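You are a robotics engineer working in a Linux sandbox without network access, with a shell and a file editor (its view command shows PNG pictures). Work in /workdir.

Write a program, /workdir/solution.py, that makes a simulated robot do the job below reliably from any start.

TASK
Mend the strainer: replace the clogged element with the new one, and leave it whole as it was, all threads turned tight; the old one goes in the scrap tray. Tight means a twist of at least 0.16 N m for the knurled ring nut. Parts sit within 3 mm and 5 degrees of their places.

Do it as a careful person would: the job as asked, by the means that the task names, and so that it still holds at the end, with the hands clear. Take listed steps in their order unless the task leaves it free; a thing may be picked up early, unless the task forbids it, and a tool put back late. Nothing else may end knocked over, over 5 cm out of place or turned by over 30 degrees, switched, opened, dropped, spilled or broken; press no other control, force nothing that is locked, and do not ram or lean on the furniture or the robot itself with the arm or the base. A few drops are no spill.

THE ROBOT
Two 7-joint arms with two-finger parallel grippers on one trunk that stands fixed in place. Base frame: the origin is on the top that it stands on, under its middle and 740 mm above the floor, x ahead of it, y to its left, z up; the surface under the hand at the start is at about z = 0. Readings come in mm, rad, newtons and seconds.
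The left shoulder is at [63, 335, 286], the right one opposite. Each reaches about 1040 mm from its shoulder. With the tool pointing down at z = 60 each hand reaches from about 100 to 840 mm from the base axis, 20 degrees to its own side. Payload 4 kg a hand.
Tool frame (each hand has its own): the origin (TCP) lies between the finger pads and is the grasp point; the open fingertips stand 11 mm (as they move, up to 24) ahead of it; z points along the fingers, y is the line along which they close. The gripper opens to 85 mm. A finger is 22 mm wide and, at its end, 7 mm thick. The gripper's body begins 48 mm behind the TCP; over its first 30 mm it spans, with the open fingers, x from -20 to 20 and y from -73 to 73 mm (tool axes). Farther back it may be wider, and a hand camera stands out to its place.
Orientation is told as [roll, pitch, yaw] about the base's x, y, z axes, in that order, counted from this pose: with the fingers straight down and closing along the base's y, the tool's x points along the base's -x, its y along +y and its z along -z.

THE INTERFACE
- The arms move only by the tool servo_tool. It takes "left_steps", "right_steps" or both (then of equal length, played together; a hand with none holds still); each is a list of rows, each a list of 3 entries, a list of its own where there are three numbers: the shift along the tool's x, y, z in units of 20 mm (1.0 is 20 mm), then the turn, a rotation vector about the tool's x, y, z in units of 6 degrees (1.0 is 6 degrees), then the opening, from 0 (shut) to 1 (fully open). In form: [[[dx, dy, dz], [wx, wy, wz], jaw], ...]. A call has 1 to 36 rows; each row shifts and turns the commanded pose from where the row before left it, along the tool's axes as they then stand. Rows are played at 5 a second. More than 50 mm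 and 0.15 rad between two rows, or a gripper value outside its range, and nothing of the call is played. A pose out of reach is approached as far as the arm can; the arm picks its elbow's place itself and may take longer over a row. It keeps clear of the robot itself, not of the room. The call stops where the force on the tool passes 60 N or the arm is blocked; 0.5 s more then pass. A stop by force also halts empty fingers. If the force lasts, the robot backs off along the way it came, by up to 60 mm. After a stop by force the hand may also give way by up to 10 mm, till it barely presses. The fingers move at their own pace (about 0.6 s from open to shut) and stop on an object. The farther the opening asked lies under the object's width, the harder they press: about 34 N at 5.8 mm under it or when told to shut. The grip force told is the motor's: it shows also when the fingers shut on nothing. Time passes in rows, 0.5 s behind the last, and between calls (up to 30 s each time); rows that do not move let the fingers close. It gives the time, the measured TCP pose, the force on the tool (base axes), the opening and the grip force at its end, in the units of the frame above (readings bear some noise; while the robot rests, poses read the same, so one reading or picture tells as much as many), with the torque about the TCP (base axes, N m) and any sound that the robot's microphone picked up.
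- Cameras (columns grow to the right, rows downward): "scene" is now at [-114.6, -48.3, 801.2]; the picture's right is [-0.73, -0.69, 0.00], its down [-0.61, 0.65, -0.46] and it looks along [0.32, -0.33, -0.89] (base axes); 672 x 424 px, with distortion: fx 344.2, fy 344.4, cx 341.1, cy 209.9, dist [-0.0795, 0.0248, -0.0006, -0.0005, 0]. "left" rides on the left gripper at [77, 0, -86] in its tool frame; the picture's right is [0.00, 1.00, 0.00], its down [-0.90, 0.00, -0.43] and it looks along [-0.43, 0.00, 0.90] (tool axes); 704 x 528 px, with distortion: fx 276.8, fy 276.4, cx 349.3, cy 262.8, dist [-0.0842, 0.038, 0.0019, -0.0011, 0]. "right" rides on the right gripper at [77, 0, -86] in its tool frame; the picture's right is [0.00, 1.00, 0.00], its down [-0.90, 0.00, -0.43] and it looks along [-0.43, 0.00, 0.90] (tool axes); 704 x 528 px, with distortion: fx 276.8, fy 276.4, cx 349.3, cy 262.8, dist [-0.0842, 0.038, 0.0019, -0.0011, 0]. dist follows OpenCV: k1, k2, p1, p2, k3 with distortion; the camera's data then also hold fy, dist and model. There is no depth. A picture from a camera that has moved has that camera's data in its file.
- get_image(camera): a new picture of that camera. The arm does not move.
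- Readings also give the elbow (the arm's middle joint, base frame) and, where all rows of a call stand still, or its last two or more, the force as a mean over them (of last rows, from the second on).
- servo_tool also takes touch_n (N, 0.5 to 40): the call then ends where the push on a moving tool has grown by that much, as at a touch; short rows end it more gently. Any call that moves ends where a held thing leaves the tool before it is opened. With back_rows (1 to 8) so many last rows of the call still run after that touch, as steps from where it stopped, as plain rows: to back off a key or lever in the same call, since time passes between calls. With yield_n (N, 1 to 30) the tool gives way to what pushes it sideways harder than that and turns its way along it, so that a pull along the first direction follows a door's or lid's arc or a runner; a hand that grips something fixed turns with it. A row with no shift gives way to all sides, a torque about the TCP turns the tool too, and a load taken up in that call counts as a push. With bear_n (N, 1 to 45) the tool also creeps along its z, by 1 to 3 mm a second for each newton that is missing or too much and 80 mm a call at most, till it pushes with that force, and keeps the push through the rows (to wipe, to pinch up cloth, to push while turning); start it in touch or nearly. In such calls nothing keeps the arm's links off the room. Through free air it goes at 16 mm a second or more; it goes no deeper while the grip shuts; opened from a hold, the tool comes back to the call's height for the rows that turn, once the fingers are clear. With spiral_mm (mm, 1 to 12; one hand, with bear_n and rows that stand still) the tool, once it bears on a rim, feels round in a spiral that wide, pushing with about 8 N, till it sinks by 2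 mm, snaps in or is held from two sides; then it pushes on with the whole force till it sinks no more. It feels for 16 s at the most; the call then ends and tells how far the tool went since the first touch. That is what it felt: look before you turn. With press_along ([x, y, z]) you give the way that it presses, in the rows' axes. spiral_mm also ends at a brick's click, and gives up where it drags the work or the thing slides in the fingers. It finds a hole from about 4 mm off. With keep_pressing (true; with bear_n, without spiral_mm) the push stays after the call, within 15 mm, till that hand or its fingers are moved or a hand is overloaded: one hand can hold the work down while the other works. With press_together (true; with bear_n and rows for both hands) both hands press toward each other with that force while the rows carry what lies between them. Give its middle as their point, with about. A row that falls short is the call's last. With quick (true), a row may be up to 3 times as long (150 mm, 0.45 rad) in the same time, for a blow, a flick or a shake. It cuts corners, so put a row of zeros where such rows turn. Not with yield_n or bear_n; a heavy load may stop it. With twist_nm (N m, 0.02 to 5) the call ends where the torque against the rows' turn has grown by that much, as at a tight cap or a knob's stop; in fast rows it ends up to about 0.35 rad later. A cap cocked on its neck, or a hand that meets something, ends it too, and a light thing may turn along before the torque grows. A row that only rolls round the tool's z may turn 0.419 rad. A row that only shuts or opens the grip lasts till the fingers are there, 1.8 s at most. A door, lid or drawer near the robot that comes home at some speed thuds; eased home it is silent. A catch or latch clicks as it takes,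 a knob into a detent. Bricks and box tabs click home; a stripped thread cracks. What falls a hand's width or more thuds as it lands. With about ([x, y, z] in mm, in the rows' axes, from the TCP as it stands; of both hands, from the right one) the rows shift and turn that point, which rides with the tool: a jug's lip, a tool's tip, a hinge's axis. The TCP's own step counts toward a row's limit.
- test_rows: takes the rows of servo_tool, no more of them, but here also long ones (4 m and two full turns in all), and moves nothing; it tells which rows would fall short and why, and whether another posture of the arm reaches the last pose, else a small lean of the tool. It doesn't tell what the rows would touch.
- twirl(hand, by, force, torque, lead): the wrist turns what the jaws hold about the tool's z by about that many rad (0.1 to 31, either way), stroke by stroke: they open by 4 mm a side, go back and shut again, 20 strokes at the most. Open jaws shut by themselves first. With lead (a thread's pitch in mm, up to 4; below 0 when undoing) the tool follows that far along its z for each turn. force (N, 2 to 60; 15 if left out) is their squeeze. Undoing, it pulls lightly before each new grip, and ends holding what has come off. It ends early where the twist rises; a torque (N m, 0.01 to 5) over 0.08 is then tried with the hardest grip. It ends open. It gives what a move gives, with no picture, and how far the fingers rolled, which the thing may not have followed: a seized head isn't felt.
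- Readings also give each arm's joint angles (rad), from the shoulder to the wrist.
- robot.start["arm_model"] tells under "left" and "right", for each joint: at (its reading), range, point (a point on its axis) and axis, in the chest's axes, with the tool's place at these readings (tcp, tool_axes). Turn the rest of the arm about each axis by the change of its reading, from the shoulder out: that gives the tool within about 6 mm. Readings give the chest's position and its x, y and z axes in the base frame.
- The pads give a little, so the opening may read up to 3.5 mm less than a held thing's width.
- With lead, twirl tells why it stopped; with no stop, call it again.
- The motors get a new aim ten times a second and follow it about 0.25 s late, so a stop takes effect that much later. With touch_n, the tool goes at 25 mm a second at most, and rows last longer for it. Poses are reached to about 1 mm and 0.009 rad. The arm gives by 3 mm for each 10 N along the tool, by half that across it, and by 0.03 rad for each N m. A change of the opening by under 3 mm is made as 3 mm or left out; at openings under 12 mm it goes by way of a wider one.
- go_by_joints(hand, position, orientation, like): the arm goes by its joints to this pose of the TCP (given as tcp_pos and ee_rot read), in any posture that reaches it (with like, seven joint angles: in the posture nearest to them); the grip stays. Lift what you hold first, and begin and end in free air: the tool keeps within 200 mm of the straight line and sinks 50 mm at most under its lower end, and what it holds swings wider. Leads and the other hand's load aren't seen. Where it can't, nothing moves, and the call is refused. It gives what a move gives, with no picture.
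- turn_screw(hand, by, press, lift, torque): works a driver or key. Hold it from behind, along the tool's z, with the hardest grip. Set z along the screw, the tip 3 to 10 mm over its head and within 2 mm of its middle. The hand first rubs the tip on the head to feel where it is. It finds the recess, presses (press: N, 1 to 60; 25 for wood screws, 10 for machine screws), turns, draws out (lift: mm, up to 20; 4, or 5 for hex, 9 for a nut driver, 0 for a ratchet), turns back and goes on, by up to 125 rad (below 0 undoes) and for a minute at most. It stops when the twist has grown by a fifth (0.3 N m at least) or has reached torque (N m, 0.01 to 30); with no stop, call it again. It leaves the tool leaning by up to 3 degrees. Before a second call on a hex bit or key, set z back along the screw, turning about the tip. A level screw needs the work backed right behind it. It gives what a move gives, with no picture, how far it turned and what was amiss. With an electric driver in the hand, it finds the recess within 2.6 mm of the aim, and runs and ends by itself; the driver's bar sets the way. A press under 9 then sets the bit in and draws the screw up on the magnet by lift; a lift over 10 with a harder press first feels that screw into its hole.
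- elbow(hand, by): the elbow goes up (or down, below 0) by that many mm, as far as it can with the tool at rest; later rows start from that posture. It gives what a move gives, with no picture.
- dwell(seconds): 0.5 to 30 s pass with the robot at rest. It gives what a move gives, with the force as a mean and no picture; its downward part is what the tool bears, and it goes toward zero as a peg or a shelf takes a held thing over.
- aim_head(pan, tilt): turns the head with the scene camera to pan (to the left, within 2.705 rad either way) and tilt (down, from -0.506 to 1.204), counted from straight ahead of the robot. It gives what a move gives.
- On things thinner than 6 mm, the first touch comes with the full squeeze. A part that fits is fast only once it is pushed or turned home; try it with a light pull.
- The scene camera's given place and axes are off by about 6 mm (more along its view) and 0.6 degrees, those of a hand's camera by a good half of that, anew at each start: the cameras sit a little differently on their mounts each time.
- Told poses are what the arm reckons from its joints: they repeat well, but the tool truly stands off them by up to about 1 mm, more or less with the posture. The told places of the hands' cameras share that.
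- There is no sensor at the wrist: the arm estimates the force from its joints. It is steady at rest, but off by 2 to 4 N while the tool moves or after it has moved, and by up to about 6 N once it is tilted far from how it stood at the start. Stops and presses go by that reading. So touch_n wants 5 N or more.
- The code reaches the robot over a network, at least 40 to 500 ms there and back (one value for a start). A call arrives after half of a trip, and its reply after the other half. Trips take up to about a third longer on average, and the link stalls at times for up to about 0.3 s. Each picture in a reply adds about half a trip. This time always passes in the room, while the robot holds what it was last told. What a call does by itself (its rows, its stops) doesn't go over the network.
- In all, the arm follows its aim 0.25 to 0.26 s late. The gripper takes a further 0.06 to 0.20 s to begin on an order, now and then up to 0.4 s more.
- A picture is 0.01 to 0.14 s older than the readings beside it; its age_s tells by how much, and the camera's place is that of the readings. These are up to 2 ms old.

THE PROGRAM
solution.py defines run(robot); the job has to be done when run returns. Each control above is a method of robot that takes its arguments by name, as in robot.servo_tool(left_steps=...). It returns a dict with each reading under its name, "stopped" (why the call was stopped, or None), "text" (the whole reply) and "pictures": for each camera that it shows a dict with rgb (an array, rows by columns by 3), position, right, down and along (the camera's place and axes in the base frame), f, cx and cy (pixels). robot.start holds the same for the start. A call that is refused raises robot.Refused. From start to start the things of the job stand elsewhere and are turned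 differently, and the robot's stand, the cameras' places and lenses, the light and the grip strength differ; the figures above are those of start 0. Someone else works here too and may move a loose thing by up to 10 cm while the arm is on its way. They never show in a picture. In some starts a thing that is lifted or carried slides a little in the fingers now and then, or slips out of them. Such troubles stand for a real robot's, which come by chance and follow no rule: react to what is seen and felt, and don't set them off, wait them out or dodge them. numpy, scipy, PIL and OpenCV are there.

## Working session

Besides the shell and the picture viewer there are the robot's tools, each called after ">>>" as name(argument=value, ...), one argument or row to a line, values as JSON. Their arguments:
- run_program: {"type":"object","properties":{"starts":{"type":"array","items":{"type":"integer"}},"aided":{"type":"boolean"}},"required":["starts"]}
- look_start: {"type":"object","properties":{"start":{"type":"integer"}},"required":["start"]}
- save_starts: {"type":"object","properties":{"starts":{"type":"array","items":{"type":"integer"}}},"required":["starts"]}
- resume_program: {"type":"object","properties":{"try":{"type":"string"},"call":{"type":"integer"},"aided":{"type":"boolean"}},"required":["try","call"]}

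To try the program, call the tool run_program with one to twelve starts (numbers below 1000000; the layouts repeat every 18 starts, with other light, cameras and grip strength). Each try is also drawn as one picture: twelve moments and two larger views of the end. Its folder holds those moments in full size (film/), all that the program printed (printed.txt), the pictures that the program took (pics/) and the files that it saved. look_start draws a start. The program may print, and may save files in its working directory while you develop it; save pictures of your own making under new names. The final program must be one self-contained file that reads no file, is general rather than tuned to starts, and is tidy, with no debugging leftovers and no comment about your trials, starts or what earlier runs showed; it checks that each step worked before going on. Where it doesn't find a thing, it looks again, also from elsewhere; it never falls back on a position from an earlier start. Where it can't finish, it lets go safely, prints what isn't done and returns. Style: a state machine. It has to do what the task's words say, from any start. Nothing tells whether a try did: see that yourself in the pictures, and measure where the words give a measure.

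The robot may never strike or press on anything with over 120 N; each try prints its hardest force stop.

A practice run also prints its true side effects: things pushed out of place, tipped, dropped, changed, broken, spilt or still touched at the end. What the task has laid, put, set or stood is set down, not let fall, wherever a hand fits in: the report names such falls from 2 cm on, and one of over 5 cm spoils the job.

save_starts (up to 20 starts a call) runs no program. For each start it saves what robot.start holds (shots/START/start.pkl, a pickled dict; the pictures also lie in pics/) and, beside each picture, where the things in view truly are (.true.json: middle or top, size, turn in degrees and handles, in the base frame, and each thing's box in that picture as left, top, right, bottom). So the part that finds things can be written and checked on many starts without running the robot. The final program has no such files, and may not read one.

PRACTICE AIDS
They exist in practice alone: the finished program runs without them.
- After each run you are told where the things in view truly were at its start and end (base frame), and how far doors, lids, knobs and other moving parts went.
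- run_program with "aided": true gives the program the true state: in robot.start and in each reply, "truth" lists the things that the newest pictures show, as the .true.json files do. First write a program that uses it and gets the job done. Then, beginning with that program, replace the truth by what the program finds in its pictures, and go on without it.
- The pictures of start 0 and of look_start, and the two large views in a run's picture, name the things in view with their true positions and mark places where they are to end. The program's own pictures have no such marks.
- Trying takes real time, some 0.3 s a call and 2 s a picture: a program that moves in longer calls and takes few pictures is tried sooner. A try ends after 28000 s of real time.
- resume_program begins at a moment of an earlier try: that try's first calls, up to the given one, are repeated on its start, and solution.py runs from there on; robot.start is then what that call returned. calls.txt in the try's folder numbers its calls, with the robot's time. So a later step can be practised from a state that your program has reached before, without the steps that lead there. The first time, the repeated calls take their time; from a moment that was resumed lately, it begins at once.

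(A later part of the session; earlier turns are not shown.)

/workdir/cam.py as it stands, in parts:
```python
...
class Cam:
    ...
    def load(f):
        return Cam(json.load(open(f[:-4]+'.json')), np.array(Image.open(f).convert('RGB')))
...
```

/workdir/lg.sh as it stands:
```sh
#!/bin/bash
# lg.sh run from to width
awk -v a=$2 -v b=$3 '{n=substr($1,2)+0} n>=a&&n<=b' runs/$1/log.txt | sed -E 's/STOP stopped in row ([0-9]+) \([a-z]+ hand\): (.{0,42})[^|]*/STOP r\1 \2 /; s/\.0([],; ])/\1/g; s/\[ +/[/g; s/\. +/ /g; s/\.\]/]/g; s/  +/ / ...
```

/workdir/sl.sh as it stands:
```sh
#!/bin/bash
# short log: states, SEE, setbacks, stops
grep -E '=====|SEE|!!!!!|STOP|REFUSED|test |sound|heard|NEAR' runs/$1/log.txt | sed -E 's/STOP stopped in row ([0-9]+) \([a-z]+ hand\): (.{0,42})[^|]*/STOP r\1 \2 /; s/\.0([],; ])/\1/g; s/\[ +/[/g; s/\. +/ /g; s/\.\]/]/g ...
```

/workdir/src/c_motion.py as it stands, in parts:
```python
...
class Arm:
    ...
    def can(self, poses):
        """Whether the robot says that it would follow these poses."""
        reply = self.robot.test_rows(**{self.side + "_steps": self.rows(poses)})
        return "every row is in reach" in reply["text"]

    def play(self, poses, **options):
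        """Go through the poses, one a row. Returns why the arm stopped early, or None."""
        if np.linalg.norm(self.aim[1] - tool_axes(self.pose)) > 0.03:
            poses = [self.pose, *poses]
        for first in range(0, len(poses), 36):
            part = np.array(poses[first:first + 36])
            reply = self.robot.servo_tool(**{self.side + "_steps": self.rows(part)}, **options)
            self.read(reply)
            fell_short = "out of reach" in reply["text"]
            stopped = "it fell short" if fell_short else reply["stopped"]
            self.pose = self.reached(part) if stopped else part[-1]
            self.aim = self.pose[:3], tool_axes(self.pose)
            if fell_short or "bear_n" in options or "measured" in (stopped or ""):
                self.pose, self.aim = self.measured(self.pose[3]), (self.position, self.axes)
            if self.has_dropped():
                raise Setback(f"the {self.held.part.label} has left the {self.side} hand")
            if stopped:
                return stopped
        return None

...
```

```bash
cd /workdir && grep -n get_image runs/031_start125/calls.txt | tr '\n' ';' | sed 's/ s get_image//g; s/[0-9]*://g'; echo; awk '$1>=335 && $1<=385' runs/031_start125/calls.txt | sed 's/ s / /; s/servo_tool/S/; s/test_rows/t/' | tr '\n' ';'; echo; grep -c elbow runs/031_start125/calls.txt; grep elbow runs/031_start125/calls.txt | tr '\n' ';'; ./sl.sh 032_start125 200 | grep -E 'test|=====|sweep|NEAR|elbow|!!!' | head -60
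```

```text
8 14.9;9 23.0;10 24.9;11 26.2;16 34.6;25 48.3;35 63.2;43 75.8;49 84.2;56 95.1;252 464.7;277 498.3;301 534.8;315 560.7;323 578.2;326 583.1;346 617.8;349 622.7;367 649.0;376 662.2;381 668.1;384 672.1;579 1067.5;580 1068.3;581 1068.9;587 1078.3;591 1082.7;592 1083.3;601 1100.2;604 1104.2;616 1126.3;622 1137.2;
335 598.9 t;336 601.0 S;337 602.7 S;338 604.4 S;339 606.3 S;340 607.6 S;341 608.5 t;342 610.4 S;343 613.1 S;344 615.0 S;345 617.5 S;346 617.8 get_image;347 619.9 S;348 622.5 S;349 622.7 get_image;350 624.6 S;351 626.7 S;352 627.6 t;353 630.0 S;354 631.9 S;355 633.8 S;356 634.8 S;357 635.9 S;358 639.0 S;359 641.2 S;360 642.6 S;361 643.9 S;362 645.7 S;363 646.0 t;364 646.9 S;365 647.9 S;366 648.8 S;367 649.0 get_image;368 650.8 t;369 651.9 S;370 652.9 S;371 654.4 S;372 657.9 S;373 659.2 S;374 660.4 S;375 662.0 S;376 662.2 get_image;377 663.7 S;378 664.5 t;379 666.3 S;380 667.9 S;381 668.1 get_image;382 669.4 S;383 671.9 S;384 672.1 get_image;385 674.3 S;
1
305 542.1 s elbow;#0 [0] ===== SURVEY
#25 [48] ===== LOCATE
#56 [94] ===== UNSCREW
#63 [109] SEE sweep [3.7 4.9]
#251 [460] ===== LIFT_DOME
#254 [461] test left hand would fall short: row 34 (row 34: the arm would meet the other arm; short by 53 mm and 0.017 rad; no clear posture reaches the last pose from here; it does with the tool turn
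#255 [461] test left hand would fall short: row 33, 34 (row 33: the arm would meet the other arm; short by 3 mm and 0 rad; no clear posture reaches the last pose from here; it does with the tool turne
#256 [461] test left hand would fall short: row 34 (row 34: the arm would meet the other arm; short by 55 mm and 0 rad; no clear posture reaches the last pose from here; it does with the tool turned b
#257 [461] test left hand would fall short: row 33, 34 (row 33: the arm would meet the other arm; short by 10 mm and 0 rad; no clear posture reaches the last pose from here; it does with the tool turn
#258 [461] test left hand would fall short: row 34 (row 34: the arm would meet the other arm; short by 47 mm and 0.017 rad; another posture of the arm reaches the last pose)
#259 [461] test left hand would fall short: row 34 (row 34: the arm would meet the other arm; short by 56 mm and 0.017 rad; another posture of the arm reaches the last pose)
#260 [461] test left hand would fall short: row 34 (row 34: the arm would meet the other arm; short by 45 mm and 0.017 rad; another posture of the arm reaches the last pose)
#261 [461] test left hand would fall short: row 34 (row 34: the arm would meet the other arm; short by 55 mm and 0.035 rad; another posture of the arm reaches the last pose)
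#268 [477] !!!!! Setback('the dome has left the left hand')
#278 [492] ===== LIFT_DOME
#295 [521] ===== PULL_OLD
#306 [536] test left hand would fall short: row 32 (row 32: the arm would meet the robot's body; short by 6 mm and 0.017 rad; another posture of the arm reaches the last pose)
#309 [542] !!!!! Setback('the clogged element has left the left hand')
#312 [547] ===== PULL_OLD
#314 [547] ===== FIT_NEW
#345 [604] !!!!! Setback('the new element has left the right hand')
#348 [611] ===== FIT_NEW
#402 [695] ===== FIT_DOME
#431 [739] ===== TIGHTEN
#438 [746] SEE sweep [3.7 4.9]
#607 [1088] ===== FIND_TRAY
#625 [1111] ===== SCRAP_OLD
#658 [1172] SEE elbow right [-93.9, -398.9, 671.8] -> [-25.8, -423.9, 687] [161.6, -212.3, 277] [0, 0.381, 2.564] None
#660 [1176] SEE elbow right [4.9, -478, 675.9] -> [56, -441.3, 691.9] [1.8, -192.2, 241.7] [0.005, 0.335, -2.89] None
#673 [1200] SEE elbow right [163.8, -449.9, 676.1] -> [62, -399.1, 701.2] [185.7, -204, 176.9] [0.003, 0.037, 2.821] None
#677 [1208] SEE elbow right [196.8, -548, 619] -> [212, -433, 664] [431.1, -406.2, 161.6] [0, -0.181, 2.01] None
#686 [1223] ===== CLEAR
```

```bash
cd /workdir && cat > solution.py <<'EOF'
def run(robot):
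    s = robot.start
    print(s.get('text', '')[:900])
    for k in ('left_tcp_pos','left_ee_rot','left_elbow','left_joint angles','left_wrist_force','left_ft_torque','left_grip_width','right_tcp_pos','right_elbow','right_wrist_force'): print(k, s[k])
EOF
```

```text
(no output)
```

>>> resume_program(
  try="031_start125",
  call=366,
)

```text
start 125: the program ran to its end; ended at 649 s after 0 calls; force stops 0; side effects: pressed on the robot itself with the arm or base; picture: runs/033_start125/film.png
truly, at the start (base frame, mm): clear strainer dome middle [62.0, -221.0, 89.0], turned -45.0 degrees; knurled ring nut middle [62.0, -221.0, 57.0], turned -45.0 degrees; clogged element middle [62.0, -221.0, 90.0], turned -45.0 degrees; scrap top [628.0, -405.0, 4.0], turned 37.0 degrees; shop paper roll middle [402.0, -616.0, 115.0], turned 49.0 degrees; strainer leaflet middle [354.0, -245.0, 133.0], turned -37.0 degrees; scrap tray middle [628.0, -405.0, 15.0], turned 37.0 degrees
truly, at the end (base frame, mm): clear strainer dome middle [-98.0, -301.0, 32.0], turned -60.0 degrees; knurled ring nut middle [-98.0, -301.0, 8.0], turned -10.0 degrees; clogged element middle [-99.0, -141.0, 27.0], turned 132.0 degrees; scrap top [628.0, -405.0, 4.0], turned 37.0 degrees; strainer leaflet middle [354.0, -245.0, 133.0], turned -37.0 degrees
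clock: 648.8
left_tcp_pos: [61.2, -219.6, 142.4]
left_ee_rot: [0.002, 0.0, -1.072]
left_wrist_force: [0.1, -0.3, 0.6]
left_ft_torque: [0.03, 0.0, -0.04]
left_grip_width: 70.3
left_grasp_force: 0.0
left_joint angles: [1.122, 0.899, -0.909, 1.344, 0.716, 1.237, 2.142]
left_elbow: [209.1, 39.0, 550.9]
left hand out of reach, approached as far as the arm can: row 1 (row 1: the arm would meet the other arm; short by 11.0 mm and 0.0 rad)
right_tcp_pos: [98.0, -889.2, 389.7]
right_ee_rot: [0.0, -0.002, -0.999]
right_wrist_force: [-0.2, 1.6, 1.0]
right_ft_torque: [-0.27, 0.03, 0.01]
right_grip_width: 54.4
right_grasp_force: 0.0
right_joint angles: [-1.203, 0.724, 0.949, 0.686, -0.609, 1.911, -2.36]
right_elbow: [153.9, -597.0, 596.9]
left joints allow a turn about the tool's z of: [0.0, -0.349]
chest position: [-0.1, -0.1, 285.9]
chest axes: [[1.0, 0.0, 0.0], [0.0, 1.0, 0.0], [0.0, 0.0, 1.0]]
he
left_tcp_pos [61.2, -219.6, 142.4]
left_ee_rot [0.002, 0.0, -1.072]
left_elbow [209.1, 39.0, 550.9]
left_joint angles [1.122, 0.899, -0.909, 1.344, 0.716, 1.237, 2.142]
left_wrist_force [0.1, -0.3, 0.6]
left_ft_torque [0.03, 0.0, -0.04]
left_grip_width 70.3
right_tcp_pos [98.0, -889.2, 389.7]
right_elbow [153.9, -597.0, 596.9]
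right_wrist_force [-0.2, 1.6, 1.0]
```

>>> resume_program(
  try="031_start125",
  call=362,
)

```text
start 125: the program ran to its end; ended at 646 s after 0 calls; force stops 0; side effects: pressed on the robot itself with the arm or base; picture: runs/034_start125/film.png
truly, at the start (base frame, mm): clear strainer dome middle [62.0, -221.0, 89.0], turned -45.0 degrees; knurled ring nut middle [62.0, -221.0, 57.0], turned -45.0 degrees; clogged element middle [62.0, -221.0, 90.0], turned -45.0 degrees; scrap top [628.0, -405.0, 4.0], turned 37.0 degrees; shop paper roll middle [402.0, -616.0, 115.0], turned 49.0 degrees; strainer leaflet middle [354.0, -245.0, 133.0], turned -37.0 degrees; scrap tray middle [628.0, -405.0, 15.0], turned 37.0 degrees
truly, at the end (base frame, mm): clear strainer dome middle [-98.0, -301.0, 32.0], turned -60.0 degrees; knurled ring nut middle [-98.0, -301.0, 8.0], turned -10.0 degrees; clogged element middle [-99.0, -141.0, 27.0], turned 132.0 degrees; scrap top [628.0, -405.0, 4.0], turned 37.0 degrees; strainer leaflet middle [354.0, -245.0, 133.0], turned -37.0 degrees
clock: 645.7
left_tcp_pos: [61.3, -219.6, 142.8]
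left_ee_rot: [0.002, -0.001, -1.073]
left_wrist_force: [0.3, -0.2, 0.6]
left_ft_torque: [0.03, 0.0, -0.04]
left_grip_width: 70.3
left_grasp_force: 0.0
left_joint angles: [1.122, 0.899, -0.909, 1.344, 0.716, 1.237, 2.142]
left_elbow: [209.1, 40.0, 551.9]
left hand out of reach, approached as far as the arm can: row 5 (row 5: the arm would meet the other arm; short by 9.0 mm and 0.0 rad)
right_tcp_pos: [98.0, -889.2, 389.7]
right_ee_rot: [0.0, -0.002, -0.999]
right_wrist_force: [-0.1, 1.7, 0.9]
right_ft_torque: [-0.3, 0.05, 0.02]
right_grip_width: 54.4
right_grasp_force: 0.0
right_joint angles: [-1.203, 0.724, 0.949, 0.686, -0.609, 1.911, -2.36]
right_elbow: [153.9, -597.0, 596.9]
left joints allow a turn about the tool's z of: [0.0, -0.349]
chest position: [-0.1, -0.1, 285.9]
chest axes: [[1.0, 0.0, 0.0], [0.0, 1.0, 0.0], [0.0, 0.0, 1.0]]
h
left_tcp_pos [61.3, -219.6, 142.8]
left_ee_rot [0.002, -0.001, -1.073]
left_elbow [209.1, 40.0, 551.9]
left_joint angles [1.122, 0.899, -0.909, 1.344, 0.716, 1.237, 2.142]
left_wrist_force [0.3, -0.2, 0.6]
left_ft_torque [0.03, 0.0, -0.04]
left_grip_width 70.3
right_tcp_pos [98.0, -889.2, 389.7]
right_elbow [153.9, -597.0, 596.9]
right_wrist_force [-0.1, 1.7, 0.9]
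```

>>> resume_program(
  try="031_start125",
  call=352,
)

```text
start 125: the program ran to its end; ended at 628 s after 0 calls; force stops 0; side effects: fs element is still touched; pressed on the robot itself with the arm or base; picture: runs/035_start125/film.png
truly, at the start (base frame, mm): clear strainer dome middle [62.0, -221.0, 89.0], turned -45.0 degrees; knurled ring nut middle [62.0, -221.0, 57.0], turned -45.0 degrees; clogged element middle [62.0, -221.0, 90.0], turned -45.0 degrees; scrap top [628.0, -405.0, 4.0], turned 37.0 degrees; shop paper roll middle [402.0, -616.0, 115.0], turned 49.0 degrees; strainer leaflet middle [354.0, -245.0, 133.0], turned -37.0 degrees; scrap tray middle [628.0, -405.0, 15.0], turned 37.0 degrees
truly, at the end (base frame, mm): new element middle [198.0, -341.0, 72.0], turned 137.0 degrees; clear strainer dome middle [-98.0, -301.0, 32.0], turned -60.0 degrees; knurled ring nut middle [-98.0, -301.0, 8.0], turned -10.0 degrees; clogged element middle [-99.0, -141.0, 27.0], turned 132.0 degrees; scrap top [628.0, -405.0, 4.0], turned 37.0 degrees; strainer leaflet middle [354.0, -245.0, 133.0], turned -37.0 degrees; shop paper roll middle [402.0, -616.0, 115.0], turned 49.0 degrees; scrap tray middle [628.0, -405.0, 15.0], turned 37.0 degrees
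every row is in reach
left_tcp_pos [198.4, -340.2, 88.9]
left_ee_rot [-0.002, -0.003, 1.051]
left_elbow [185.1, -32.0, 458.9]
left_joint angles [1.253, 1.152, -0.414, 0.67, 0.387, 1.37, 0.579]
left_wrist_force [0.8, -1.2, -0.9]
left_ft_torque [0.21, 0.1, -0.13]
left_grip_width 29.5
right_tcp_pos [98.0, -889.2, 389.7]
right_elbow [153.9, -597.0, 596.9]
right_wrist_force [-0.2, 1.7, 1.4]
```

>>> resume_program(
  try="031_start125",
  call=301,
)

```text
start 125: the program ran to its end; ended at 535 s after 0 calls; force stops 0; side effects: pressed on the robot itself with the arm or base; picture: runs/036_start125/film.png
truly, at the start (base frame, mm): clear strainer dome middle [62.0, -221.0, 89.0], turned -45.0 degrees; knurled ring nut middle [62.0, -221.0, 57.0], turned -45.0 degrees; clogged element middle [62.0, -221.0, 90.0], turned -45.0 degrees; scrap top [628.0, -405.0, 4.0], turned 37.0 degrees; shop paper roll middle [402.0, -616.0, 115.0], turned 49.0 degrees; strainer leaflet middle [354.0, -245.0, 133.0], turned -37.0 degrees; scrap tray middle [628.0, -405.0, 15.0], turned 37.0 degrees
truly, at the end (base frame, mm): clear strainer dome middle [-98.0, -301.0, 32.0], turned -60.0 degrees; knurled ring nut middle [-98.0, -301.0, 8.0], turned -10.0 degrees; scrap top [628.0, -405.0, 4.0], turned 37.0 degrees
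taken
left_tcp_pos [-99.2, -141.0, 92.9]
left_ee_rot [-0.002, -0.001, 1.007]
left_elbow [109.1, 24.0, 570.9]
left_joint angles [1.436, 0.838, -0.794, 1.607, 0.688, 0.995, -0.319]
left_wrist_force [1.0, 0.5, -1.0]
left_ft_torque [-0.03, 0.03, 0.0]
left_grip_width 54.4
right_tcp_pos [99.4, -888.5, 390.6]
right_elbow [153.9, -594.0, 599.9]
right_wrist_force [1.4, 1.1, 1.2]
```

```bash
cd /workdir && awk '$1>=250 && $1<=345' runs/031_start125/calls.txt | sed 's/ s / /; s/servo_tool/S/; s/test_rows/t/; s/get_image/IMG/' | tr '\n' ';'; python - <<'EOF'
import json
for n in ('358_right','367_right','370_right','391_left','394_left'):
    d=json.load(open(f'/workdir/runs/031_start125/pics/{n}.json')); print(n,d['position'],d['along'])
EOF
```

```text
250 462.5 S;251 464.4 S;252 464.7 IMG;253 465.9 S;254 466.2 t;255 466.4 t;256 466.7 t;257 466.9 t;258 467.7 t;259 467.9 t;260 468.2 t;261 468.4 t;262 469.6 t;263 471.6 S;264 472.6 S;265 475.6 S;266 477.4 S;267 479.1 S;268 481.6 S;269 482.7 t;270 484.6 S;271 486.8 S;272 488.6 S;273 493.7 S;274 495.2 S;275 496.4 S;276 498.1 S;277 498.3 IMG;278 499.8 S;279 500.6 t;280 502.6 S;281 504.1 S;282 505.1 S;283 508.1 S;284 509.6 S;285 511.3 S;286 512.4 S;287 513.8 t;288 514.1 t;289 514.3 t;290 514.5 t;291 515.4 t;292 517.6 S;293 519.5 S;294 521.5 S;295 523.4 S;296 525.4 S;297 530.2 S;298 531.6 S;299 532.9 S;300 534.6 S;301 534.8 IMG;302 536.2 t;303 538.4 S;304 540.5 S;305 542.1 elbow;306 544.2 S;307 544.6 t;308 546.9 S;309 549.8 S;310 551.9 S;311 554.6 S;312 556.5 S;313 558.5 S;314 560.5 S;315 560.7 IMG;316 567.1 S;317 567.9 t;318 569.9 S;319 571.8 S;320 573.7 S;321 575.5 S;322 578.0 S;323 578.2 IMG;324 580.4 S;325 582.9 S;326 583.1 IMG;327 585.3 S;328 587.2 S;329 587.8 t;330 589.9 S;331 594.5 S;332 595.8 S;333 596.9 S;334 598.6 S;335 598.9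 t;336 601.0 S;337 602.7 S;338 604.4 S;339 606.3 S;340 607.6 S;341 608.5 t;342 610.4 S;343 613.1 S;344 615.0 S;345 617.5 S;358_right [69.7, -197.9, 273.9] [-0.3787, 0.2079, -0.9019]
367_right [143.8, -432.8, 202.0] [-0.0799, 0.0026, -0.9968]
370_right [146.3, -432.8, 157.9] [-0.0803, 0.0026, -0.9968]
391_left [161.2, -407.6, 175.6] [0.2167, 0.3759, -0.901]
394_left [159.2, -407.5, 129.4] [0.2163, 0.3764, -0.9008]
```

>>> resume_program(
  try="031_start125",
  call=263,
)

```text
start 125: the program ran to its end; ended at 472 s after 0 calls; force stops 0; side effects: pressed on the robot itself with the arm or base; picture: runs/037_start125/film.png
truly, at the start (base frame, mm): clear strainer dome middle [62.0, -221.0, 89.0], turned -45.0 degrees; knurled ring nut middle [62.0, -221.0, 57.0], turned -45.0 degrees; clogged element middle [62.0, -221.0, 90.0], turned -45.0 degrees; scrap top [628.0, -405.0, 4.0], turned 37.0 degrees; shop paper roll middle [402.0, -616.0, 115.0], turned 49.0 degrees; strainer leaflet middle [354.0, -245.0, 133.0], turned -37.0 degrees; scrap tray middle [628.0, -405.0, 15.0], turned 37.0 degrees
truly, at the end (base frame, mm): clear strainer dome middle [62.0, -220.0, 89.0], turned -45.0 degrees; knurled ring nut middle [62.0, -221.0, 66.0], turned 4.0 degrees; scrap top [628.0, -405.0, 4.0], turned 37.0 degrees; strainer leaflet middle [354.0, -245.0, 133.0], turned -37.0 degrees
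clock: 471.6
left_tcp_pos: [61.1, -220.5, 162.2]
left_ee_rot: [-0.002, 0.0, -2.306]
left_wrist_force: [2.3, -0.1, 0.5]
left_ft_torque: [0.16, 0.29, 0.04]
left_grip_width: 70.0
left_grasp_force: 0.0
left_joint angles: [1.766, 0.705, 0.363, 1.344, -0.257, 1.141, -2.211]
left_elbow: [12.1, 60.0, 604.9]
right_tcp_pos: [99.5, -888.4, 390.7]
right_ee_rot: [-0.001, -0.004, -0.77]
right_wrist_force: [1.3, 0.9, 1.3]
right_ft_torque: [-0.06, 0.15, -0.04]
right_grip_width: 85.2
right_grasp_force: 0.0
right_joint angles: [-1.201, 0.717, 0.93, 0.691, -0.595, 1.904, -2.138]
right_elbow: [153.9, -594.0, 599.9]
left joints allow a turn about the tool's z of: [0.0, -0.175]
chest position: [-0.1, -0.1, 285.9]
chest axes: [[1.0, 0.0, 0.0], [0.0, 1.0, 0.0], [0.0, 0.0, 1.0]]
head pan, tilt: [-0.817, 0.969]
hardest press of base, trunk or arm so far: 133 N
stops so far: 2
left_tcp_pos [61.1, -220.5, 162.2]
left_ee_rot [-0.002, 0.0, -2.306]
left_elbow [12.1, 60.0, 604.9]
left_joint angles [1.766, 0.705, 0.363, 1.344, -0.257, 1.141, -2.211]
left_wrist_force [2.3, -0.1, 0.5]
left_ft_torque [0.16, 0.29, 0.04]
left_grip_width 70.0
right_tcp_pos [99.5, -888.4, 390.7]
right_elbow [153.9, -594.0, 599.9]
right_wrist_force [1.3, 0.9, 1.3]
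```

>>> resume_program(
  try="031_start125",
  call=55,
)

```text
start 125: the program ran to its end; ended at 95 s after 0 calls; force stops 0; side effects: none; picture: runs/038_start125/film.png
truly, at the start (base frame, mm): clear strainer dome middle [62.0, -221.0, 89.0], turned -45.0 degrees; knurled ring nut middle [62.0, -221.0, 57.0], turned -45.0 degrees; clogged element middle [62.0, -221.0, 90.0], turned -45.0 degrees; scrap top [628.0, -405.0, 4.0], turned 37.0 degrees; shop paper roll middle [402.0, -616.0, 115.0], turned 49.0 degrees; strainer leaflet middle [354.0, -245.0, 133.0], turned -37.0 degrees; scrap tray middle [628.0, -405.0, 15.0], turned 37.0 degrees
truly, at the end (base frame, mm): clear strainer dome middle [62.0, -221.0, 89.0], turned -45.0 degrees; knurled ring nut middle [62.0, -221.0, 57.0], turned -45.0 degrees; clogged element middle [62.0, -221.0, 90.0], turned -45.0 degrees; scrap top [628.0, -405.0, 4.0], turned 37.0 degrees; strainer leaflet middle [354.0, -245.0, 133.0], turned -37.0 degrees
clock: 94.9
left_tcp_pos: [83.4, -194.8, 170.1]
left_ee_rot: [0.004, -0.003, -2.496]
left_wrist_force: [0.2, -0.9, -0.5]
left_ft_torque: [0.02, 0.12, -0.01]
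left_grip_width: 85.2
left_grasp_force: 0.0
left_joint angles: [1.988, 0.73, 0.829, 1.456, -0.559, 1.197, -1.728]
left_elbow: [-47.9, 67.0, 595.9]
right_tcp_pos: [99.4, -888.5, 390.6]
right_ee_rot: [-0.001, -0.004, -0.77]
right_wrist_force: [0.8, 0.9, 1.5]
right_ft_torque: [-0.07, 0.07, -0.04]
right_grip_width: 85.2
right_grasp_force: 0.0
right_joint angles: [-1.201, 0.717, 0.934, 0.691, -0.597, 1.904, -2.138]
right_elbow: [153.9, -595.0, 598.9]
left joints allow a turn about the tool's z of: [1.571, 0.0]
chest position: [-0.1, -0.1, 285.9]
chest axes: [[1.0, 0.0, 0.0], [0.0, 1.0, 0.0], [0.0, 0.0, 1.0]]
head pan, tilt: [-0.817, 0.969]
left_tcp_pos [83.4, -194.8, 170.1]
left_ee_rot [0.004, -0.003, -2.496]
left_elbow [-47.9, 67.0, 595.9]
left_joint angles [1.988, 0.73, 0.829, 1.456, -0.559, 1.197, -1.728]
left_wrist_force [0.2, -0.9, -0.5]
left_ft_torque [0.02, 0.12, -0.01]
left_grip_width 85.2
right_tcp_pos [99.4, -888.5, 390.6]
right_elbow [153.9, -595.0, 598.9]
right_wrist_force [0.8, 0.9, 1.5]
```

```bash
cd /workdir && awk '$1<=75' runs/031_start125/calls.txt | sed 's/ s / /; s/servo_tool/S/; s/test_rows/t/; s/get_image/IMG/' | tr '\n' ';'; echo; ./lg.sh 032_start125 1 70 175 | grep -v 'SEE see_part' | cut -d'|' -f1
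```

```text
1 5.8 t;2 7.4 S;3 8.9 S;4 9.2 t;5 11.1 S;6 12.8 S;7 14.7 S;8 14.9 IMG;9 23.0 IMG;10 24.9 IMG;11 26.2 IMG;12 27.9 t;13 30.1 S;14 32.3 S;15 34.3 S;16 34.6 IMG;17 36.2 t;18 38.3 S;19 40.2 S;20 42.1 S;21 42.5 t;22 44.3 S;23 46.2 S;24 48.1 S;25 48.3 IMG;26 49.5 t;27 51.3 S;28 53.1 S;29 55.0 S;30 55.3 t;31 57.2 S;32 59.1 S;33 61.2 S;34 62.9 S;35 63.2 IMG;36 64.2 t;37 66.2 S;38 68.1 S;39 70.0 S;40 72.0 S;41 73.9 S;42 75.6 S;43 75.8 IMG;44 76.8 t;45 78.7 S;46 80.5 S;47 82.2 S;48 84.0 S;49 84.2 IMG;50 85.2 t;51 87.1 S;52 89.0 S;53 91.0 S;54 93.0 S;55 94.9 S;56 95.1 IMG;57 102.2 S;58 102.4 t;59 104.4 S;60 105.3 S;61 109.2 S;62 109.5 t;63 109.7 t;64 112.1 S;65 113.7 S;66 116.8 S;67 117.8 S;68 118.7 S;69 119.9 S;70 123.0 S;71 124.9 S;72 128.0 S;73 128.9 S;74 129.9 S;75 131.0 S;
#2 [7] L as14 4 [368.1, 37.8, 412.2] [-0.005, -0.005, 0.009] F [1.5, -0.1, 0.1] Tz -0.01 w 85.2 g 0 q3 -0.094 
#3 [8] L as7 3 [301.3, 105.4, 420.2] [0, 0, 0.017] F [2.3, 0.4, 1.1] Tz 0.03 w 85.2 g 0.1 q3 -0.101 
#5 [11] R as88 6 [371.8, -691.8, 344.2] [0, -0.003, -0.403] F [0, -0.2, 1.6] Tz 0.05 w 85.2 g 0 q3 0.864 
#6 [13] R as94 5 [242, -798, 367.7] [0, 0.022, -0.721] F [0.6, 0.2, 0.7] Tz 0.03 w 85.2 g 0.1 q3 0.93 
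#7 [15] R as73 5 [99.2, -888.3, 389.8] [0.003, 0, -1.002] F [-2, -0.6, 0.2] Tz -0.13 w 85.2 g 0 q3 0.922 
#8 [15] pic scene 
#8 [15] SEE survey True [0.98, 0.75, 0.59, 0.69] plate [59.4 -219.4] err [-2.6 1.6] yaw -0.3 leaf [352.5 -246.2] err [-1.5 -1.2] yaw -0.8 roll [403.6 -618.8] err [1.6 -2.8] ya
#9 [15] pic left 
#10 [15] pic right 
#11 [15] pic scene 
#13 [29] L as21 7 [338.4, -58.1, 385.4] [0.007, 0.047, -0.161] F [1.4, 0.2, 0.1] Tz -0.05 w 85.2 g 0.1 q3 -0.148 
#14 [31] L as41 7 [150.9, -135.4, 297.6] [0.007, 0.03, -0.635] F [1.6, -0.9, 0.2] Tz -0.06 w 85.2 g 0.1 q3 -0.309 
#15 [33] L as57 6 [-0.2, -210, 189.6] [0, -0.005, -0.95] F [0.5, -0.1, 0.1] Tz -0.03 w 85.2 g 0.1 q3 -0.358 
#16 [33] pic left 
#18 [37] L as38 6 [145.1, -134.1, 311.9] [-0.002, 0.036, -0.457] F [-0.1, -0.4, 1.1] Tz 0.06 w 85.2 g 0.1 q3 -0.298 
#19 [39] L as22 6 [245.8, -30.4, 338.7] [-0.003, 0, -0.363] F [1.5, -0.5, 0.3] Tz 0.06 w 85.2 g 0.1 q3 -0.211 
#20 [41] L as7 5 [301, 104.6, 421.4] [0.002, 0.003, -0.014] F [1.2, -0.1, 0.2] Tz -0.12 w 85.2 g 0.1 q3 -0.066 
#22 [44] R as94 5 [182.4, -753.9, 330.9] [-0.002, -0.003, -0.724] F [-0.4, -0.3, -1.9] Tz -0.07 w 85.2 g 0 q3 0.965 
#23 [46] R as7 5 [208.2, -597.9, 266.8] [-0.007, -0.01, -0.405] F [-1.7, 0.4, 0.9] Tz 0.16 w 85.2 g 0 q3 0.887 
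#24 [48] R as-65 5 [179.1, -450.4, 190] [-0.009, -0.002, -0.051] F [-0.1, 0.2, 1] Tz 0.07 w 85.2 g 0.1 q3 0.56 
#25 [48] pic right 
#25 [48] ----- cpu 18.2
#25 [48] ===== LOCATE
#27 [51] R as13 5 [209.4, -598.3, 264.4] [0.003, 0.004, -0.325] F [0.2, -0.6, 1.9] Tz -0.16 w 85.2 g 0 q3 0.853 
#28 [53] R as99 5 [181.8, -753.5, 329.4] [0.004, 0.007, -0.559] F [-1.6, 0.8, 0.9] Tz 0.07 w 85.2 g 0.1 q3 0.991 
#29 [55] R as75 5 [98.8, -888.4, 389.2] [0.002, -0.002, -0.771] F [1.1, 0.5, 1.1] Tz -0.04 w 85.2 g 0.1 q3 0.932 
#31 [57] L as25 6 [289.8, -63.9, 364.8] [0, 0.071, -0.52] F [0.2, 0.5, 1.1] Tz -0.01 w 85.2 g 0.1 q3 -0.188 
#32 [59] L as34 6 [195.5, -150.3, 372.8] [0.005, 0.083, -0.929] F [0, 0.6, -0.2] Tz 0.1 w 85.2 g 0 q3 -0.281 
#33 [61] L as47 6 [74.8, -152.2, 336.4] [0.003, 0.063, -1.254] F [1.1, 0.7, 1.2] Tz 0.16 w 85.2 g 0.1 q3 -0.368 
#34 [63] L as58 5 [58.8, -194.8, 169.5] [0.003, 0.003, -1.32] F [1.9, 1.8, 0.7] Tz -0.01 w 85.2 g 0 q3 -0.353 
#35 [63] pic left 
#37 [66] L as28 6 [69.3, -175.2, 180.8] [-0.005, -0.056, -0.621] F [0.1, 0.5, 0.7] Tz -0.02 w 85.2 g 0.1 q3 -0.152 
#38 [68] L as3 6 [79.7, -155.7, 191.8] [0.002, -0.107, 0.082] F [1.7, -0.1, 0.4] Tz 0.04 w 85.2 g 0 q3 0.023 
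#39 [70] L as-19 6 [73.1, -134.8, 198.7] [-0.003, -0.08, 0.78] F [0.2, -0.5, 0.4] Tz 0.02 w 85.2 g 0 q3 0.185 
#40 [72] L as-38 6 [63.9, -122.3, 199.1] [-0.003, -0.038, 1.478] F [0.5, 1.4, -0.4] Tz -0.06 w 85.2 g 0.1 q3 0.335 
#41 [74] L as-63 6 [61, -141.8, 186.8] [0.002, -0.046, 2.192] F [0.8, 0, 0.2] Tz -0.16 w 85.2 g 0 q3 0.497 
#42 [76] L as-90 5 [59.6, -194.4, 169.2] [0.003, -0.002, 2.775] F [0, 0.2, 0.3] Tz -0.06 w 85.2 g 0.1 q3 0.644 
#43 [76] pic left 
#45 [78] L as-58 6 [39.2, -134.7, 189.1] [0.002, -0.04, 2.117] F [-0.3, -0.3, -0.3] Tz 0.06 w 85.2 g 0 q3 0.469 
#46 [80] L as-39 5 [41.1, -132.9, 187.4] [-0.003, -0.028, 1.534] F [0.4, 2.1, 1] Tz -0.04 w 85.2 g 0 q3 0.34 
#47 [82] L as-24 5 [50.1, -157, 179] [0.002, -0.026, 0.946] F [0.6, -0.2, 0.2] Tz 0.08 w 85.2 g 0 q3 0.211 
#48 [84] L as1 5 [59.1, -194.6, 169.5] [0.002, -0.002, 0.366] F [-0.3, 0.5, -0.4] Tz -0.07 w 85.2 g 0 q3 0.037 
#49 [84] pic left 
#51 [87] L as-19 6 [65.4, -153.5, 180.6] [0, 0.082, 1.021] F [0.9, -0.2, 0.5] Tz 0.03 w 85.2 g 0.1 q3 0.185 
#52 [89] L as-44 6 [69.1, -142.8, 183.9] [0.002, 0.122, 1.704] F [0.8, 0.2, 0.3] Tz -0.11 w 85.2 g 0 q3 0.396 
#53 [90] L as-76 6 [75.2, -148.4, 187] [0.002, 0.078, 2.396] F [-0.2, -0.5, 0.4] Tz 0.01 w 85.2 g 0.1 q3 0.602 
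#54 [92] L as-103 6 [80, -171.8, 178.1] [0, 0.04, 3.091] F [0.7, 0.8, 2.1] Tz -0.17 w 85.2 g 0 q3 0.733 
#55 [94] L as-119 6 [84.8, -194.4, 169.9] [0, 0.004, -2.501] F [2.1, 0, -0.1] Tz -0.11 w 85.2 g 0 q3 0.824 
#56 [94] pic left 
#56 [94] SEE calibrate None [0.78, 0.7, 0.67, 0.79, 0.66, 0.82, 0.52] plate [61.3 -220.6] err [-0.7 0.4] yaw -0.3 leaf [352.5 -246.8] err [-1.5 -1.8] yaw -0.7 roll [403.6 -622
#56 [94] ----- cpu 7.1
#56 [94] ===== UNSCREW
#57 [102] L as-119 1 [84, -194.9, 170] [0, 0.002, -2.503] F [1.7, -0.2, -0.2] Tz -0.1 w 70.3 g 0 q3 0.824 
#59 [104] L as-101 6 [60.8, -221.2, 158] [-0.002, -0.059, -1.817] F [0, -0.6, 1.1] Tz 0 w 70.3 g 0.1 q3 0.696 
#60 [105] L as-101 1 [61, -220.9, 158.4] [-0.002, -0.06, -1.82] F [-0.2, -0.9, 1.3] Tz -0.01 w 70.3 g 0 q3 0.696 
#61 [109] L as-88 16 {'touch_n': 12} [60.9, -220.2, 78.1] [-0.002, -0.06, -1.82] F [0.3, 0, 1.6] Tz -0.01 w 70.3 g 0 q3 0.548 
#63 [109] SEE sweep [3.7 4.9]
#64 [112] L as-50 8 [60.9, -220.8, 78.5] [0.003, -0.059, -2.597] F [0, 1.3, -0.4] Tz -0.01 w 70.3 g 0.1 q3 0.328 
#65 [113] L as-51 1 [61, -221.1, 78.8] [0.005, -0.059, -2.595] F [-0.1, 1.4, -0.3] Tz 0.01 w 58 g 32.6 q3 0.33 
#66 [116] L as-86 12 [62.4, -221.6, 79.1] [0.004, -0.066, -1.353] F [4.1, -0.6, 3.4] Tz -0.03 w 58 g 32.6 q3 0.534 
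#67 [117] L as-86 1 [62.4, -221.7, 79.1] [0.003, -0.065, -1.349] F [4.7, -5, -3.9] Tz -0.1 w 58 g 32.9 q3 0.534 
#68 [118] L as-86 1 [62.4, -221.7, 79.1] [0.003, -0.065, -1.349] F [4.6, -2, 3] Tz -0.07 w 58 g 32.6 q3 0.534 
#69 [120] L as-86 1 [62.3, -221.5, 78.9] [0.004, -0.063, -1.347] F [1.9, 1.2, 1.7] Tz -0.12 w 70 g 0.1 q3 0.536 
#70 [123] L as-23 12 [61.2, -220.5, 77.8] [0.007, -0.063, -2.597] F [0.7, 0.8, 0.7] Tz -0.02 w 70 g 0.1 q3 0.169 
```

```bash
cd /workdir && python - <<'EOF'
L=[l.split() for l in open('runs/031_start125/calls.txt') if l[0].isdigit()]
T={int(l[0]):float(l[1]) for l in L}
for a in range(64,256,6): print(a,[round(T[i]-T[i-1],1) for i in range(a,a+6)],end='  ')
EOF
echo; ./lg.sh 032_start125 70 100 150 | cut -d'|' -f1;  ./lg.sh 032_start125 240 266 150 | cut -d'|' -f1
```

```text
64 [2.4, 1.6, 3.1, 1.0, 0.9, 1.2]  70 [3.1, 1.9, 3.1, 0.9, 1.0, 1.1]  76 [3.1, 1.6, 3.2, 0.9, 0.9, 1.3]  82 [3.1, 1.7, 3.1, 0.9, 0.9, 1.3]  88 [3.2, 1.8, 3.2, 0.9, 1.0, 1.1]  94 [3.2, 1.6, 3.2, 2.0, 1.9, 1.6]  100 [3.3, 1.8, 3.1, 1.0, 0.9, 1.1]  106 [3.1, 1.8, 3.1, 0.9, 1.0, 1.1]  112 [3.1, 1.8, 3.1, 0.9, 1.0, 1.5]  118 [3.1, 1.7, 3.1, 1.0, 0.9, 1.3]  124 [3.1, 1.8, 3.1, 0.9, 1.0, 1.1]  130 [3.2, 1.8, 3.1, 1.0, 0.9, 1.2]  136 [3.1, 1.6, 3.2, 0.9, 1.0, 1.7]  142 [3.2, 1.8, 3.1, 0.9, 0.9, 1.2]  148 [3.2, 1.7, 3.1, 0.9, 0.9, 1.2]  154 [3.1, 1.9, 3.1, 0.9, 0.9, 1.7]  160 [3.1, 1.8, 3.2, 0.9, 0.9, 1.1]  166 [3.2, 1.8, 3.2, 0.9, 1.0, 1.3]  172 [3.2, 1.8, 3.1, 0.9, 0.9, 1.1]  178 [3.2, 1.8, 3.1, 1.0, 0.9, 1.3]  184 [3.1, 2.0, 3.1, 1.0, 0.9, 1.5]  190 [3.3, 1.8, 3.2, 0.9, 0.9, 1.6]  196 [3.2, 1.9, 3.3, 1.0, 0.9, 1.3]  202 [3.2, 2.5, 3.2, 0.9, 0.9, 1.9]  208 [3.2, 1.7, 3.1, 1.0, 0.9, 1.1]  214 [3.1, 1.8, 3.3, 0.9, 1.0, 1.5]  220 [3.2, 1.8, 3.1, 0.9, 0.9, 1.2]  226 [3.1, 1.8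, 3.1, 0.9, 0.9, 1.6]  232 [3.1, 1.8, 3.3, 1.0, 0.9, 1.2]  238 [3.2, 1.8, 3.1, 0.9, 1.0, 1.3]  244 [3.3, 1.7, 3.1, 0.9, 1.0, 1.1]  250 [1.7, 1.9, 0.3, 1.2, 0.3, 0.2]  
#70 [123] L as-23 12 [61.2, -220.5, 77.8] [0.007, -0.063, -2.597] F [0.7, 0.8, 0.7] Tz -0.02 w 70 g 0.1 q3 0.169 
#71 [125] L as-22 1 [61.3, -220.8, 79] [0.005, -0.063, -2.595] F [0.9, 2.1, 3.6] Tz -0.18 w 57.6 g 32.5 q3 0.169 
#72 [128] L as-86 12 [62.3, -221.5, 79.3] [0.003, -0.059, -1.346] F [3.7, -1.8, 3.2] Tz -0.1 w 57.6 g 32.7 q3 0.536 
#73 [129] L as-86 1 [62.3, -221.5, 79.3] [0.003, -0.059, -1.346] F [3.7, -4.8, -4.5] Tz -0.13 w 57.6 g 32 q3 0.538 
#74 [130] L as-86 1 [62.3, -221.5, 79.3] [0.003, -0.059, -1.346] F [3.6, -2, 2.6] Tz -0.12 w 57.6 g 32.5 q3 0.538 
#75 [131] L as-86 1 [61.3, -220.7, 78.9] [0.003, -0.061, -1.354] F [1.5, 0.1, 0.7] Tz -0.16 w 70 g 0.1 q3 0.534 
#76 [134] L as-23 12 [61.1, -221.2, 78.5] [0.004, -0.056, -2.597] F [-1.1, 0.2, -0.4] Tz -0.14 w 70 g 0.1 q3 0.175 
#77 [136] L as-23 1 [61.3, -221.2, 78.6] [0.004, -0.056, -2.594] F [-1, 0.3, -0.3] Tz -0.14 w 57.6 g 32.4 q3 0.175 
#78 [139] L as-87 12 [62.4, -221.6, 79.2] [0.002, -0.06, -1.347] F [2.1, -1.9, 1.3] Tz -0.01 w 57.6 g 32.9 q3 0.536 
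#79 [140] L as-87 1 [62.4, -221.6, 79.2] [0.002, -0.06, -1.347] F [1.9, -4.4, -4] Tz -0.02 w 57.6 g 32.5 q3 0.536 
#80 [141] L as-87 1 [62.4, -221.6, 79.2] [0.002, -0.06, -1.347] F [2, -2.4, 1.3] Tz -0.01 w 57.6 g 32.7 q3 0.536 
#81 [142] L as-86 1 [61.1, -220.2, 78.8] [0.002, -0.059, -1.346] F [0.3, 0, 0.6] Tz -0.04 w 69.6 g 0 q3 0.536 
#82 [145] L as-24 12 [61.3, -220.6, 78.4] [0.002, -0.059, -2.59] F [0.9, 1.3, 0.3] Tz -0.09 w 70 g 0.1 q3 0.175 
#83 [147] L as-24 1 [61.5, -221, 78.9] [0.003, -0.057, -2.588] F [1.2, 1.1, 0.4] Tz -0.11 w 58 g 33 q3 0.176 
#84 [150] L as-86 12 [62.4, -221.4, 79.1] [0, -0.066, -1.347] F [2.7, -0.2, 2.2] Tz 0.03 w 58 g 32.8 q3 0.534 
#85 [151] L as-86 1 [62.4, -221.4, 79.1] [-0.002, -0.066, -1.349] F [2.6, -2.9, -4.9] Tz 0.03 w 58 g 32.5 q3 0.534 
#86 [152] L as-86 1 [62.4, -221.4, 79.2] [0, -0.066, -1.349] F [2.4, -0.2, 2.3] Tz 0.01 w 58 g 32.5 q3 0.534 
#87 [153] L as-85 1 [61.8, -220.5, 78.2] [-0.005, -0.058, -1.347] F [1.2, 0.1, 1] Tz -0.04 w 70 g 0.1 q3 0.531 
#88 [156] L as-24 12 [61.5, -221.1, 78.2] [0, -0.059, -2.593] F [1, 0.7, 1.2] Tz 0.04 w 70 g 0.1 q3 0.173 
#89 [158] L as-24 1 [61.6, -221.2, 79.6] [0, -0.058, -2.59] F [1.3, 1.1, 4.1] Tz 0.02 w 58 g 32.8 q3 0.176 
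#90 [161] L as-86 12 [62.3, -221.3, 80] [-0.002, -0.059, -1.347] F [-0.4, -2.2, 3] Tz -0.08 w 58 g 32.9 q3 0.536 
#91 [162] L as-87 1 [62.3, -221.2, 80.2] [0, -0.063, -1.346] F [0.4, -6.6, -5.1] Tz -0.06 w 58 g 32.3 q3 0.538 
#92 [163] L as-87 1 [62.3, -221.2, 80.2] [0, -0.061, -1.346] F [-0.3, -2.4, 3.1] Tz -0.01 w 58 g 32.4 q3 0.538 
#93 [164] L as-87 1 [61.6, -220.1, 78.1] [0, -0.059, -1.351] F [-0.5, 0.5, 1.2] Tz 0.14 w 70.8 g 0.1 q3 0.534 
#94 [167] L as-23 12 [60.5, -220.6, 78.1] [-0.007, -0.059, -2.588] F [1.1, 1, 0.6] Tz -0.06 w 70.8 g 0 q3 0.173 
#95 [169] L as-24 1 [61.4, -221.1, 79] [0.006, -0.059, -2.586] F [0.7, 0.5, 1] Tz 0.09 w 57.6 g 33 q3 0.178 
#96 [172] L as-88 12 [62, -221.6, 79.5] [0.014, -0.066, -1.347] F [2.9, -3.3, 1.2] Tz -0.15 w 57.6 g 32.9 q3 0.546 
#97 [173] L as-88 1 [62, -221.5, 79.6] [0.014, -0.064, -1.349] F [0, -6.6, -5.3] Tz -0.02 w 57.6 g 32.8 q3 0.546 
#98 [174] L as-89 1 [61.9, -221.5, 79.5] [0.016, -0.066, -1.347] F [2.8, -2.2, 1.2] Tz 0.05 w 57.6 g 32.2 q3 0.548 
#99 [175] L as-87 1 [61.5, -220.4, 78] [0.004, -0.063, -1.349] F [1.2, 0.3, 0.5] Tz 0.13 w 70 g 0 q3 0.538 
#100 [179] L as-24 12 [61.5, -220.4, 78.2] [-0.002, -0.06, -2.592] F [0.2, 1.1, 0.9] Tz -0.05 w 70 g 0.1 q3 0.175 
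#240 [442] L as-87 12 [62.3, -221.6, 79.1] [0.003, -0.059, -1.351] F [2.9, -2.4, -0.6] Tz 0.01 w 57.6 g 32.4 q3 0.539 
#241 [443] L as-87 1 [62.3, -221.6, 79.1] [0.003, -0.059, -1.351] F [3.8, -5.9, -6.4] Tz 0 w 57.6 g 32.7 q3 0.539 
#242 [444] L as-88 1 [62.3, -221.6, 79.1] [0.002, -0.059, -1.351] F [3.7, -3.9, -0.5] Tz 0.01 w 57.6 g 32.7 q3 0.539 
#243 [445] L as-88 1 [62.2, -221.5, 79.1] [0.002, -0.059, -1.351] F [1.2, 0.3, -0.4] Tz 0.04 w 70 g 0 q3 0.539 
#244 [448] L as-24 12 [60.6, -220.2, 78.6] [0.002, -0.061, -2.592] F [0.7, 0.8, 0.3] Tz -0.16 w 70 g 0 q3 0.176 
#245 [450] L as-24 1 [61.3, -221.2, 78.9] [0.003, -0.063, -2.588] F [2.5, -1.5, -0.2] Tz -0.14 w 58 g 33.1 q3 0.176 
#246 [453] L as-82 12 [62, -221.2, 79.1] [-0.002, -0.061, -1.344] F [4, -1.3, 1.8] Tz -0.01 w 58 g 32.5 q3 0.513 
#247 [454] L as-87 1 [61.6, -220.1, 81.7] [-0.003, -0.058, -1.344] F [3.1, -0.3, 0.8] Tz 0 w 58 g 32.8 q3 0.539 
#248 [455] L as-82 1 [61.8, -220.5, 79.4] [-0.004, -0.061, -1.347] F [3.7, 1.1, 3.2] Tz -0.06 w 57.6 g 31.9 q3 0.511 
#249 [456] L as-82 1 [61.7, -220.6, 78] [-0.004, -0.061, -1.347] F [3, -0.3, 1.1] Tz -0.13 w 70 g 0 q3 0.511 
#250 [458] L as-68 5 [61.2, -221.2, 78.7] [-0.001, -0.059, -1.819] F [1, 0.2, -1] Tz -0.03 w 70 g 0.1 q3 0.431 
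#251 [460] L as-66 6 [61.4, -220.4, 159.1] [-0.002, -0.061, -1.815] F [1.5, 1, 0.4] Tz -0.14 w 70 g 0 q3 0.476 
#251 [460] ----- cpu 0.7
#251 [460] ===== LIFT_DOME
#252 [460] pic scene 
#252 [460] SEE see_part new element False [0.04] 
#253 [461] L as-66 1 [61.4, -220.4, 158.7] [-0.002, -0.06, -1.815] F [1.6, 1, 0.4] Tz -0.13 w 70 g 0 q3 0.476 
#254 [461] test left hand would fall short: row 34 (row 34: the arm would meet the other arm; short by 53 mm and 0.017 rad; no clear posture reaches t
#255 [461] test left hand would fall short: row 33, 34 (row 33: the arm would meet the other arm; short by 3 mm and 0 rad; no clear posture reaches th
#256 [461] test left hand would fall short: row 34 (row 34: the arm would meet the other arm; short by 55 mm and 0 rad; no clear posture reaches the l
#257 [461] test left hand would fall short: row 33, 34 (row 33: the arm would meet the other arm; short by 10 mm and 0 rad; no clear posture reaches t
#258 [461] test left hand would fall short: row 34 (row 34: the arm would meet the other arm; short by 47 mm and 0.017 rad; another posture of the arm
#259 [461] test left hand would fall short: row 34 (row 34: the arm would meet the other arm; short by 56 mm and 0.017 rad; another posture of the arm
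#260 [461] test left hand would fall short: row 34 (row 34: the arm would meet the other arm; short by 45 mm and 0.017 rad; another posture of the arm
#261 [461] test left hand would fall short: row 34 (row 34: the arm would meet the other arm; short by 55 mm and 0.035 rad; another posture of the arm
#263 [467] L as-48 6 [61.6, -220.6, 163] [0.002, 0.002, -2.304] F [-0.2, -0.7, 1.2] Tz -0.05 w 70 g 0 q3 0.363 
#264 [468] L as-48 1 [61.8, -220.5, 163.4] [0.003, 0, -2.302] F [-0.1, -0.6, 1.1] Tz -0.06 w 70 g 0 q3 0.363 
#265 [471] L as-49 11 {'touch_n': 12} [61.4, -220.3, 108] [0.002, 0, -2.3] F [1.6, -0.6, 0.3] Tz -0.06 w 70 g 0.1 q3 0.342 
#266 [473] L as-50 1 [61.6, -220.6, 108.3] [-0.002, 0, -2.3] F [1.9, -0.2, -0.1] Tz 0.08 w 43.9 g 32.2 q3 0.342 
```

>>> resume_program(
  try="031_start125",
  call=72,
)

```text
start 125: the program ran to its end; ended at 128 s after 0 calls; force stops 0; side effects: fs ring is still touched; picture: runs/039_start125/film.png
truly, at the start (base frame, mm): clear strainer dome middle [62.0, -221.0, 89.0], turned -45.0 degrees; knurled ring nut middle [62.0, -221.0, 57.0], turned -45.0 degrees; clogged element middle [62.0, -221.0, 90.0], turned -45.0 degrees; scrap top [628.0, -405.0, 4.0], turned 37.0 degrees; shop paper roll middle [402.0, -616.0, 115.0], turned 49.0 degrees; strainer leaflet middle [354.0, -245.0, 133.0], turned -37.0 degrees; scrap tray middle [628.0, -405.0, 15.0], turned 37.0 degrees
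truly, at the end (base frame, mm): new element middle [169.0, -436.0, 27.0], turned 125.0 degrees; clear strainer dome middle [62.0, -221.0, 89.0], turned -45.0 degrees; knurled ring nut middle [62.0, -221.0, 57.0], turned 97.0 degrees; clogged element middle [62.0, -221.0, 90.0], turned -45.0 degrees; strainer leaflet middle [354.0, -245.0, 133.0], turned -37.0 degrees
clock: 128.0
left_tcp_pos: [62.3, -222.0, 79.1]
left_ee_rot: [0.002, -0.064, -1.349]
left_wrist_force: [1.5, -1.8, 1.2]
left_ft_torque: [-0.36, -0.09, 0.04]
left_grip_width: 57.6
left_grasp_force: 32.4
left_joint angles: [1.88, 0.808, 0.532, 1.517, -0.478, 0.881, -2.993]
left_elbow: [-26.9, 36.0, 573.9]
right_tcp_pos: [99.5, -888.5, 390.6]
right_ee_rot: [-0.001, -0.004, -0.77]
right_wrist_force: [1.0, 0.9, 1.5]
right_ft_torque: [-0.07, 0.1, -0.04]
right_grip_width: 85.2
right_grasp_force: 0.0
right_joint angles: [-1.201, 0.717, 0.932, 0.691, -0.595, 1.904, -2.138]
right_elbow: [153.9, -595.0, 598.9]
left joints allow a turn about the tool's z of: [1.222, 0.0]
chest position: [-0.1, -0.1, 285.9]
chest axes: [[1.0, 0.0, 0.0], [0.0, 1.0, 0.0], [0.0, 0.0, 1.0]]
head pan, tilt: [-0.817, 0.969]
left_tcp_pos [62.3, -222.0, 79.1]
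left_ee_rot [0.002, -0.064, -1.349]
left_elbow [-26.9, 36.0, 573.9]
left_joint angles [1.88, 0.808, 0.532, 1.517, -0.478, 0.881, -2.993]
left_wrist_force [1.5, -1.8, 1.2]
left_ft_torque [-0.36, -0.09, 0.04]
left_grip_width 57.6
right_tcp_pos [99.5, -888.5, 390.6]
right_elbow [153.9, -595.0, 598.9]
right_wrist_force [1.0, 0.9, 1.5]
```

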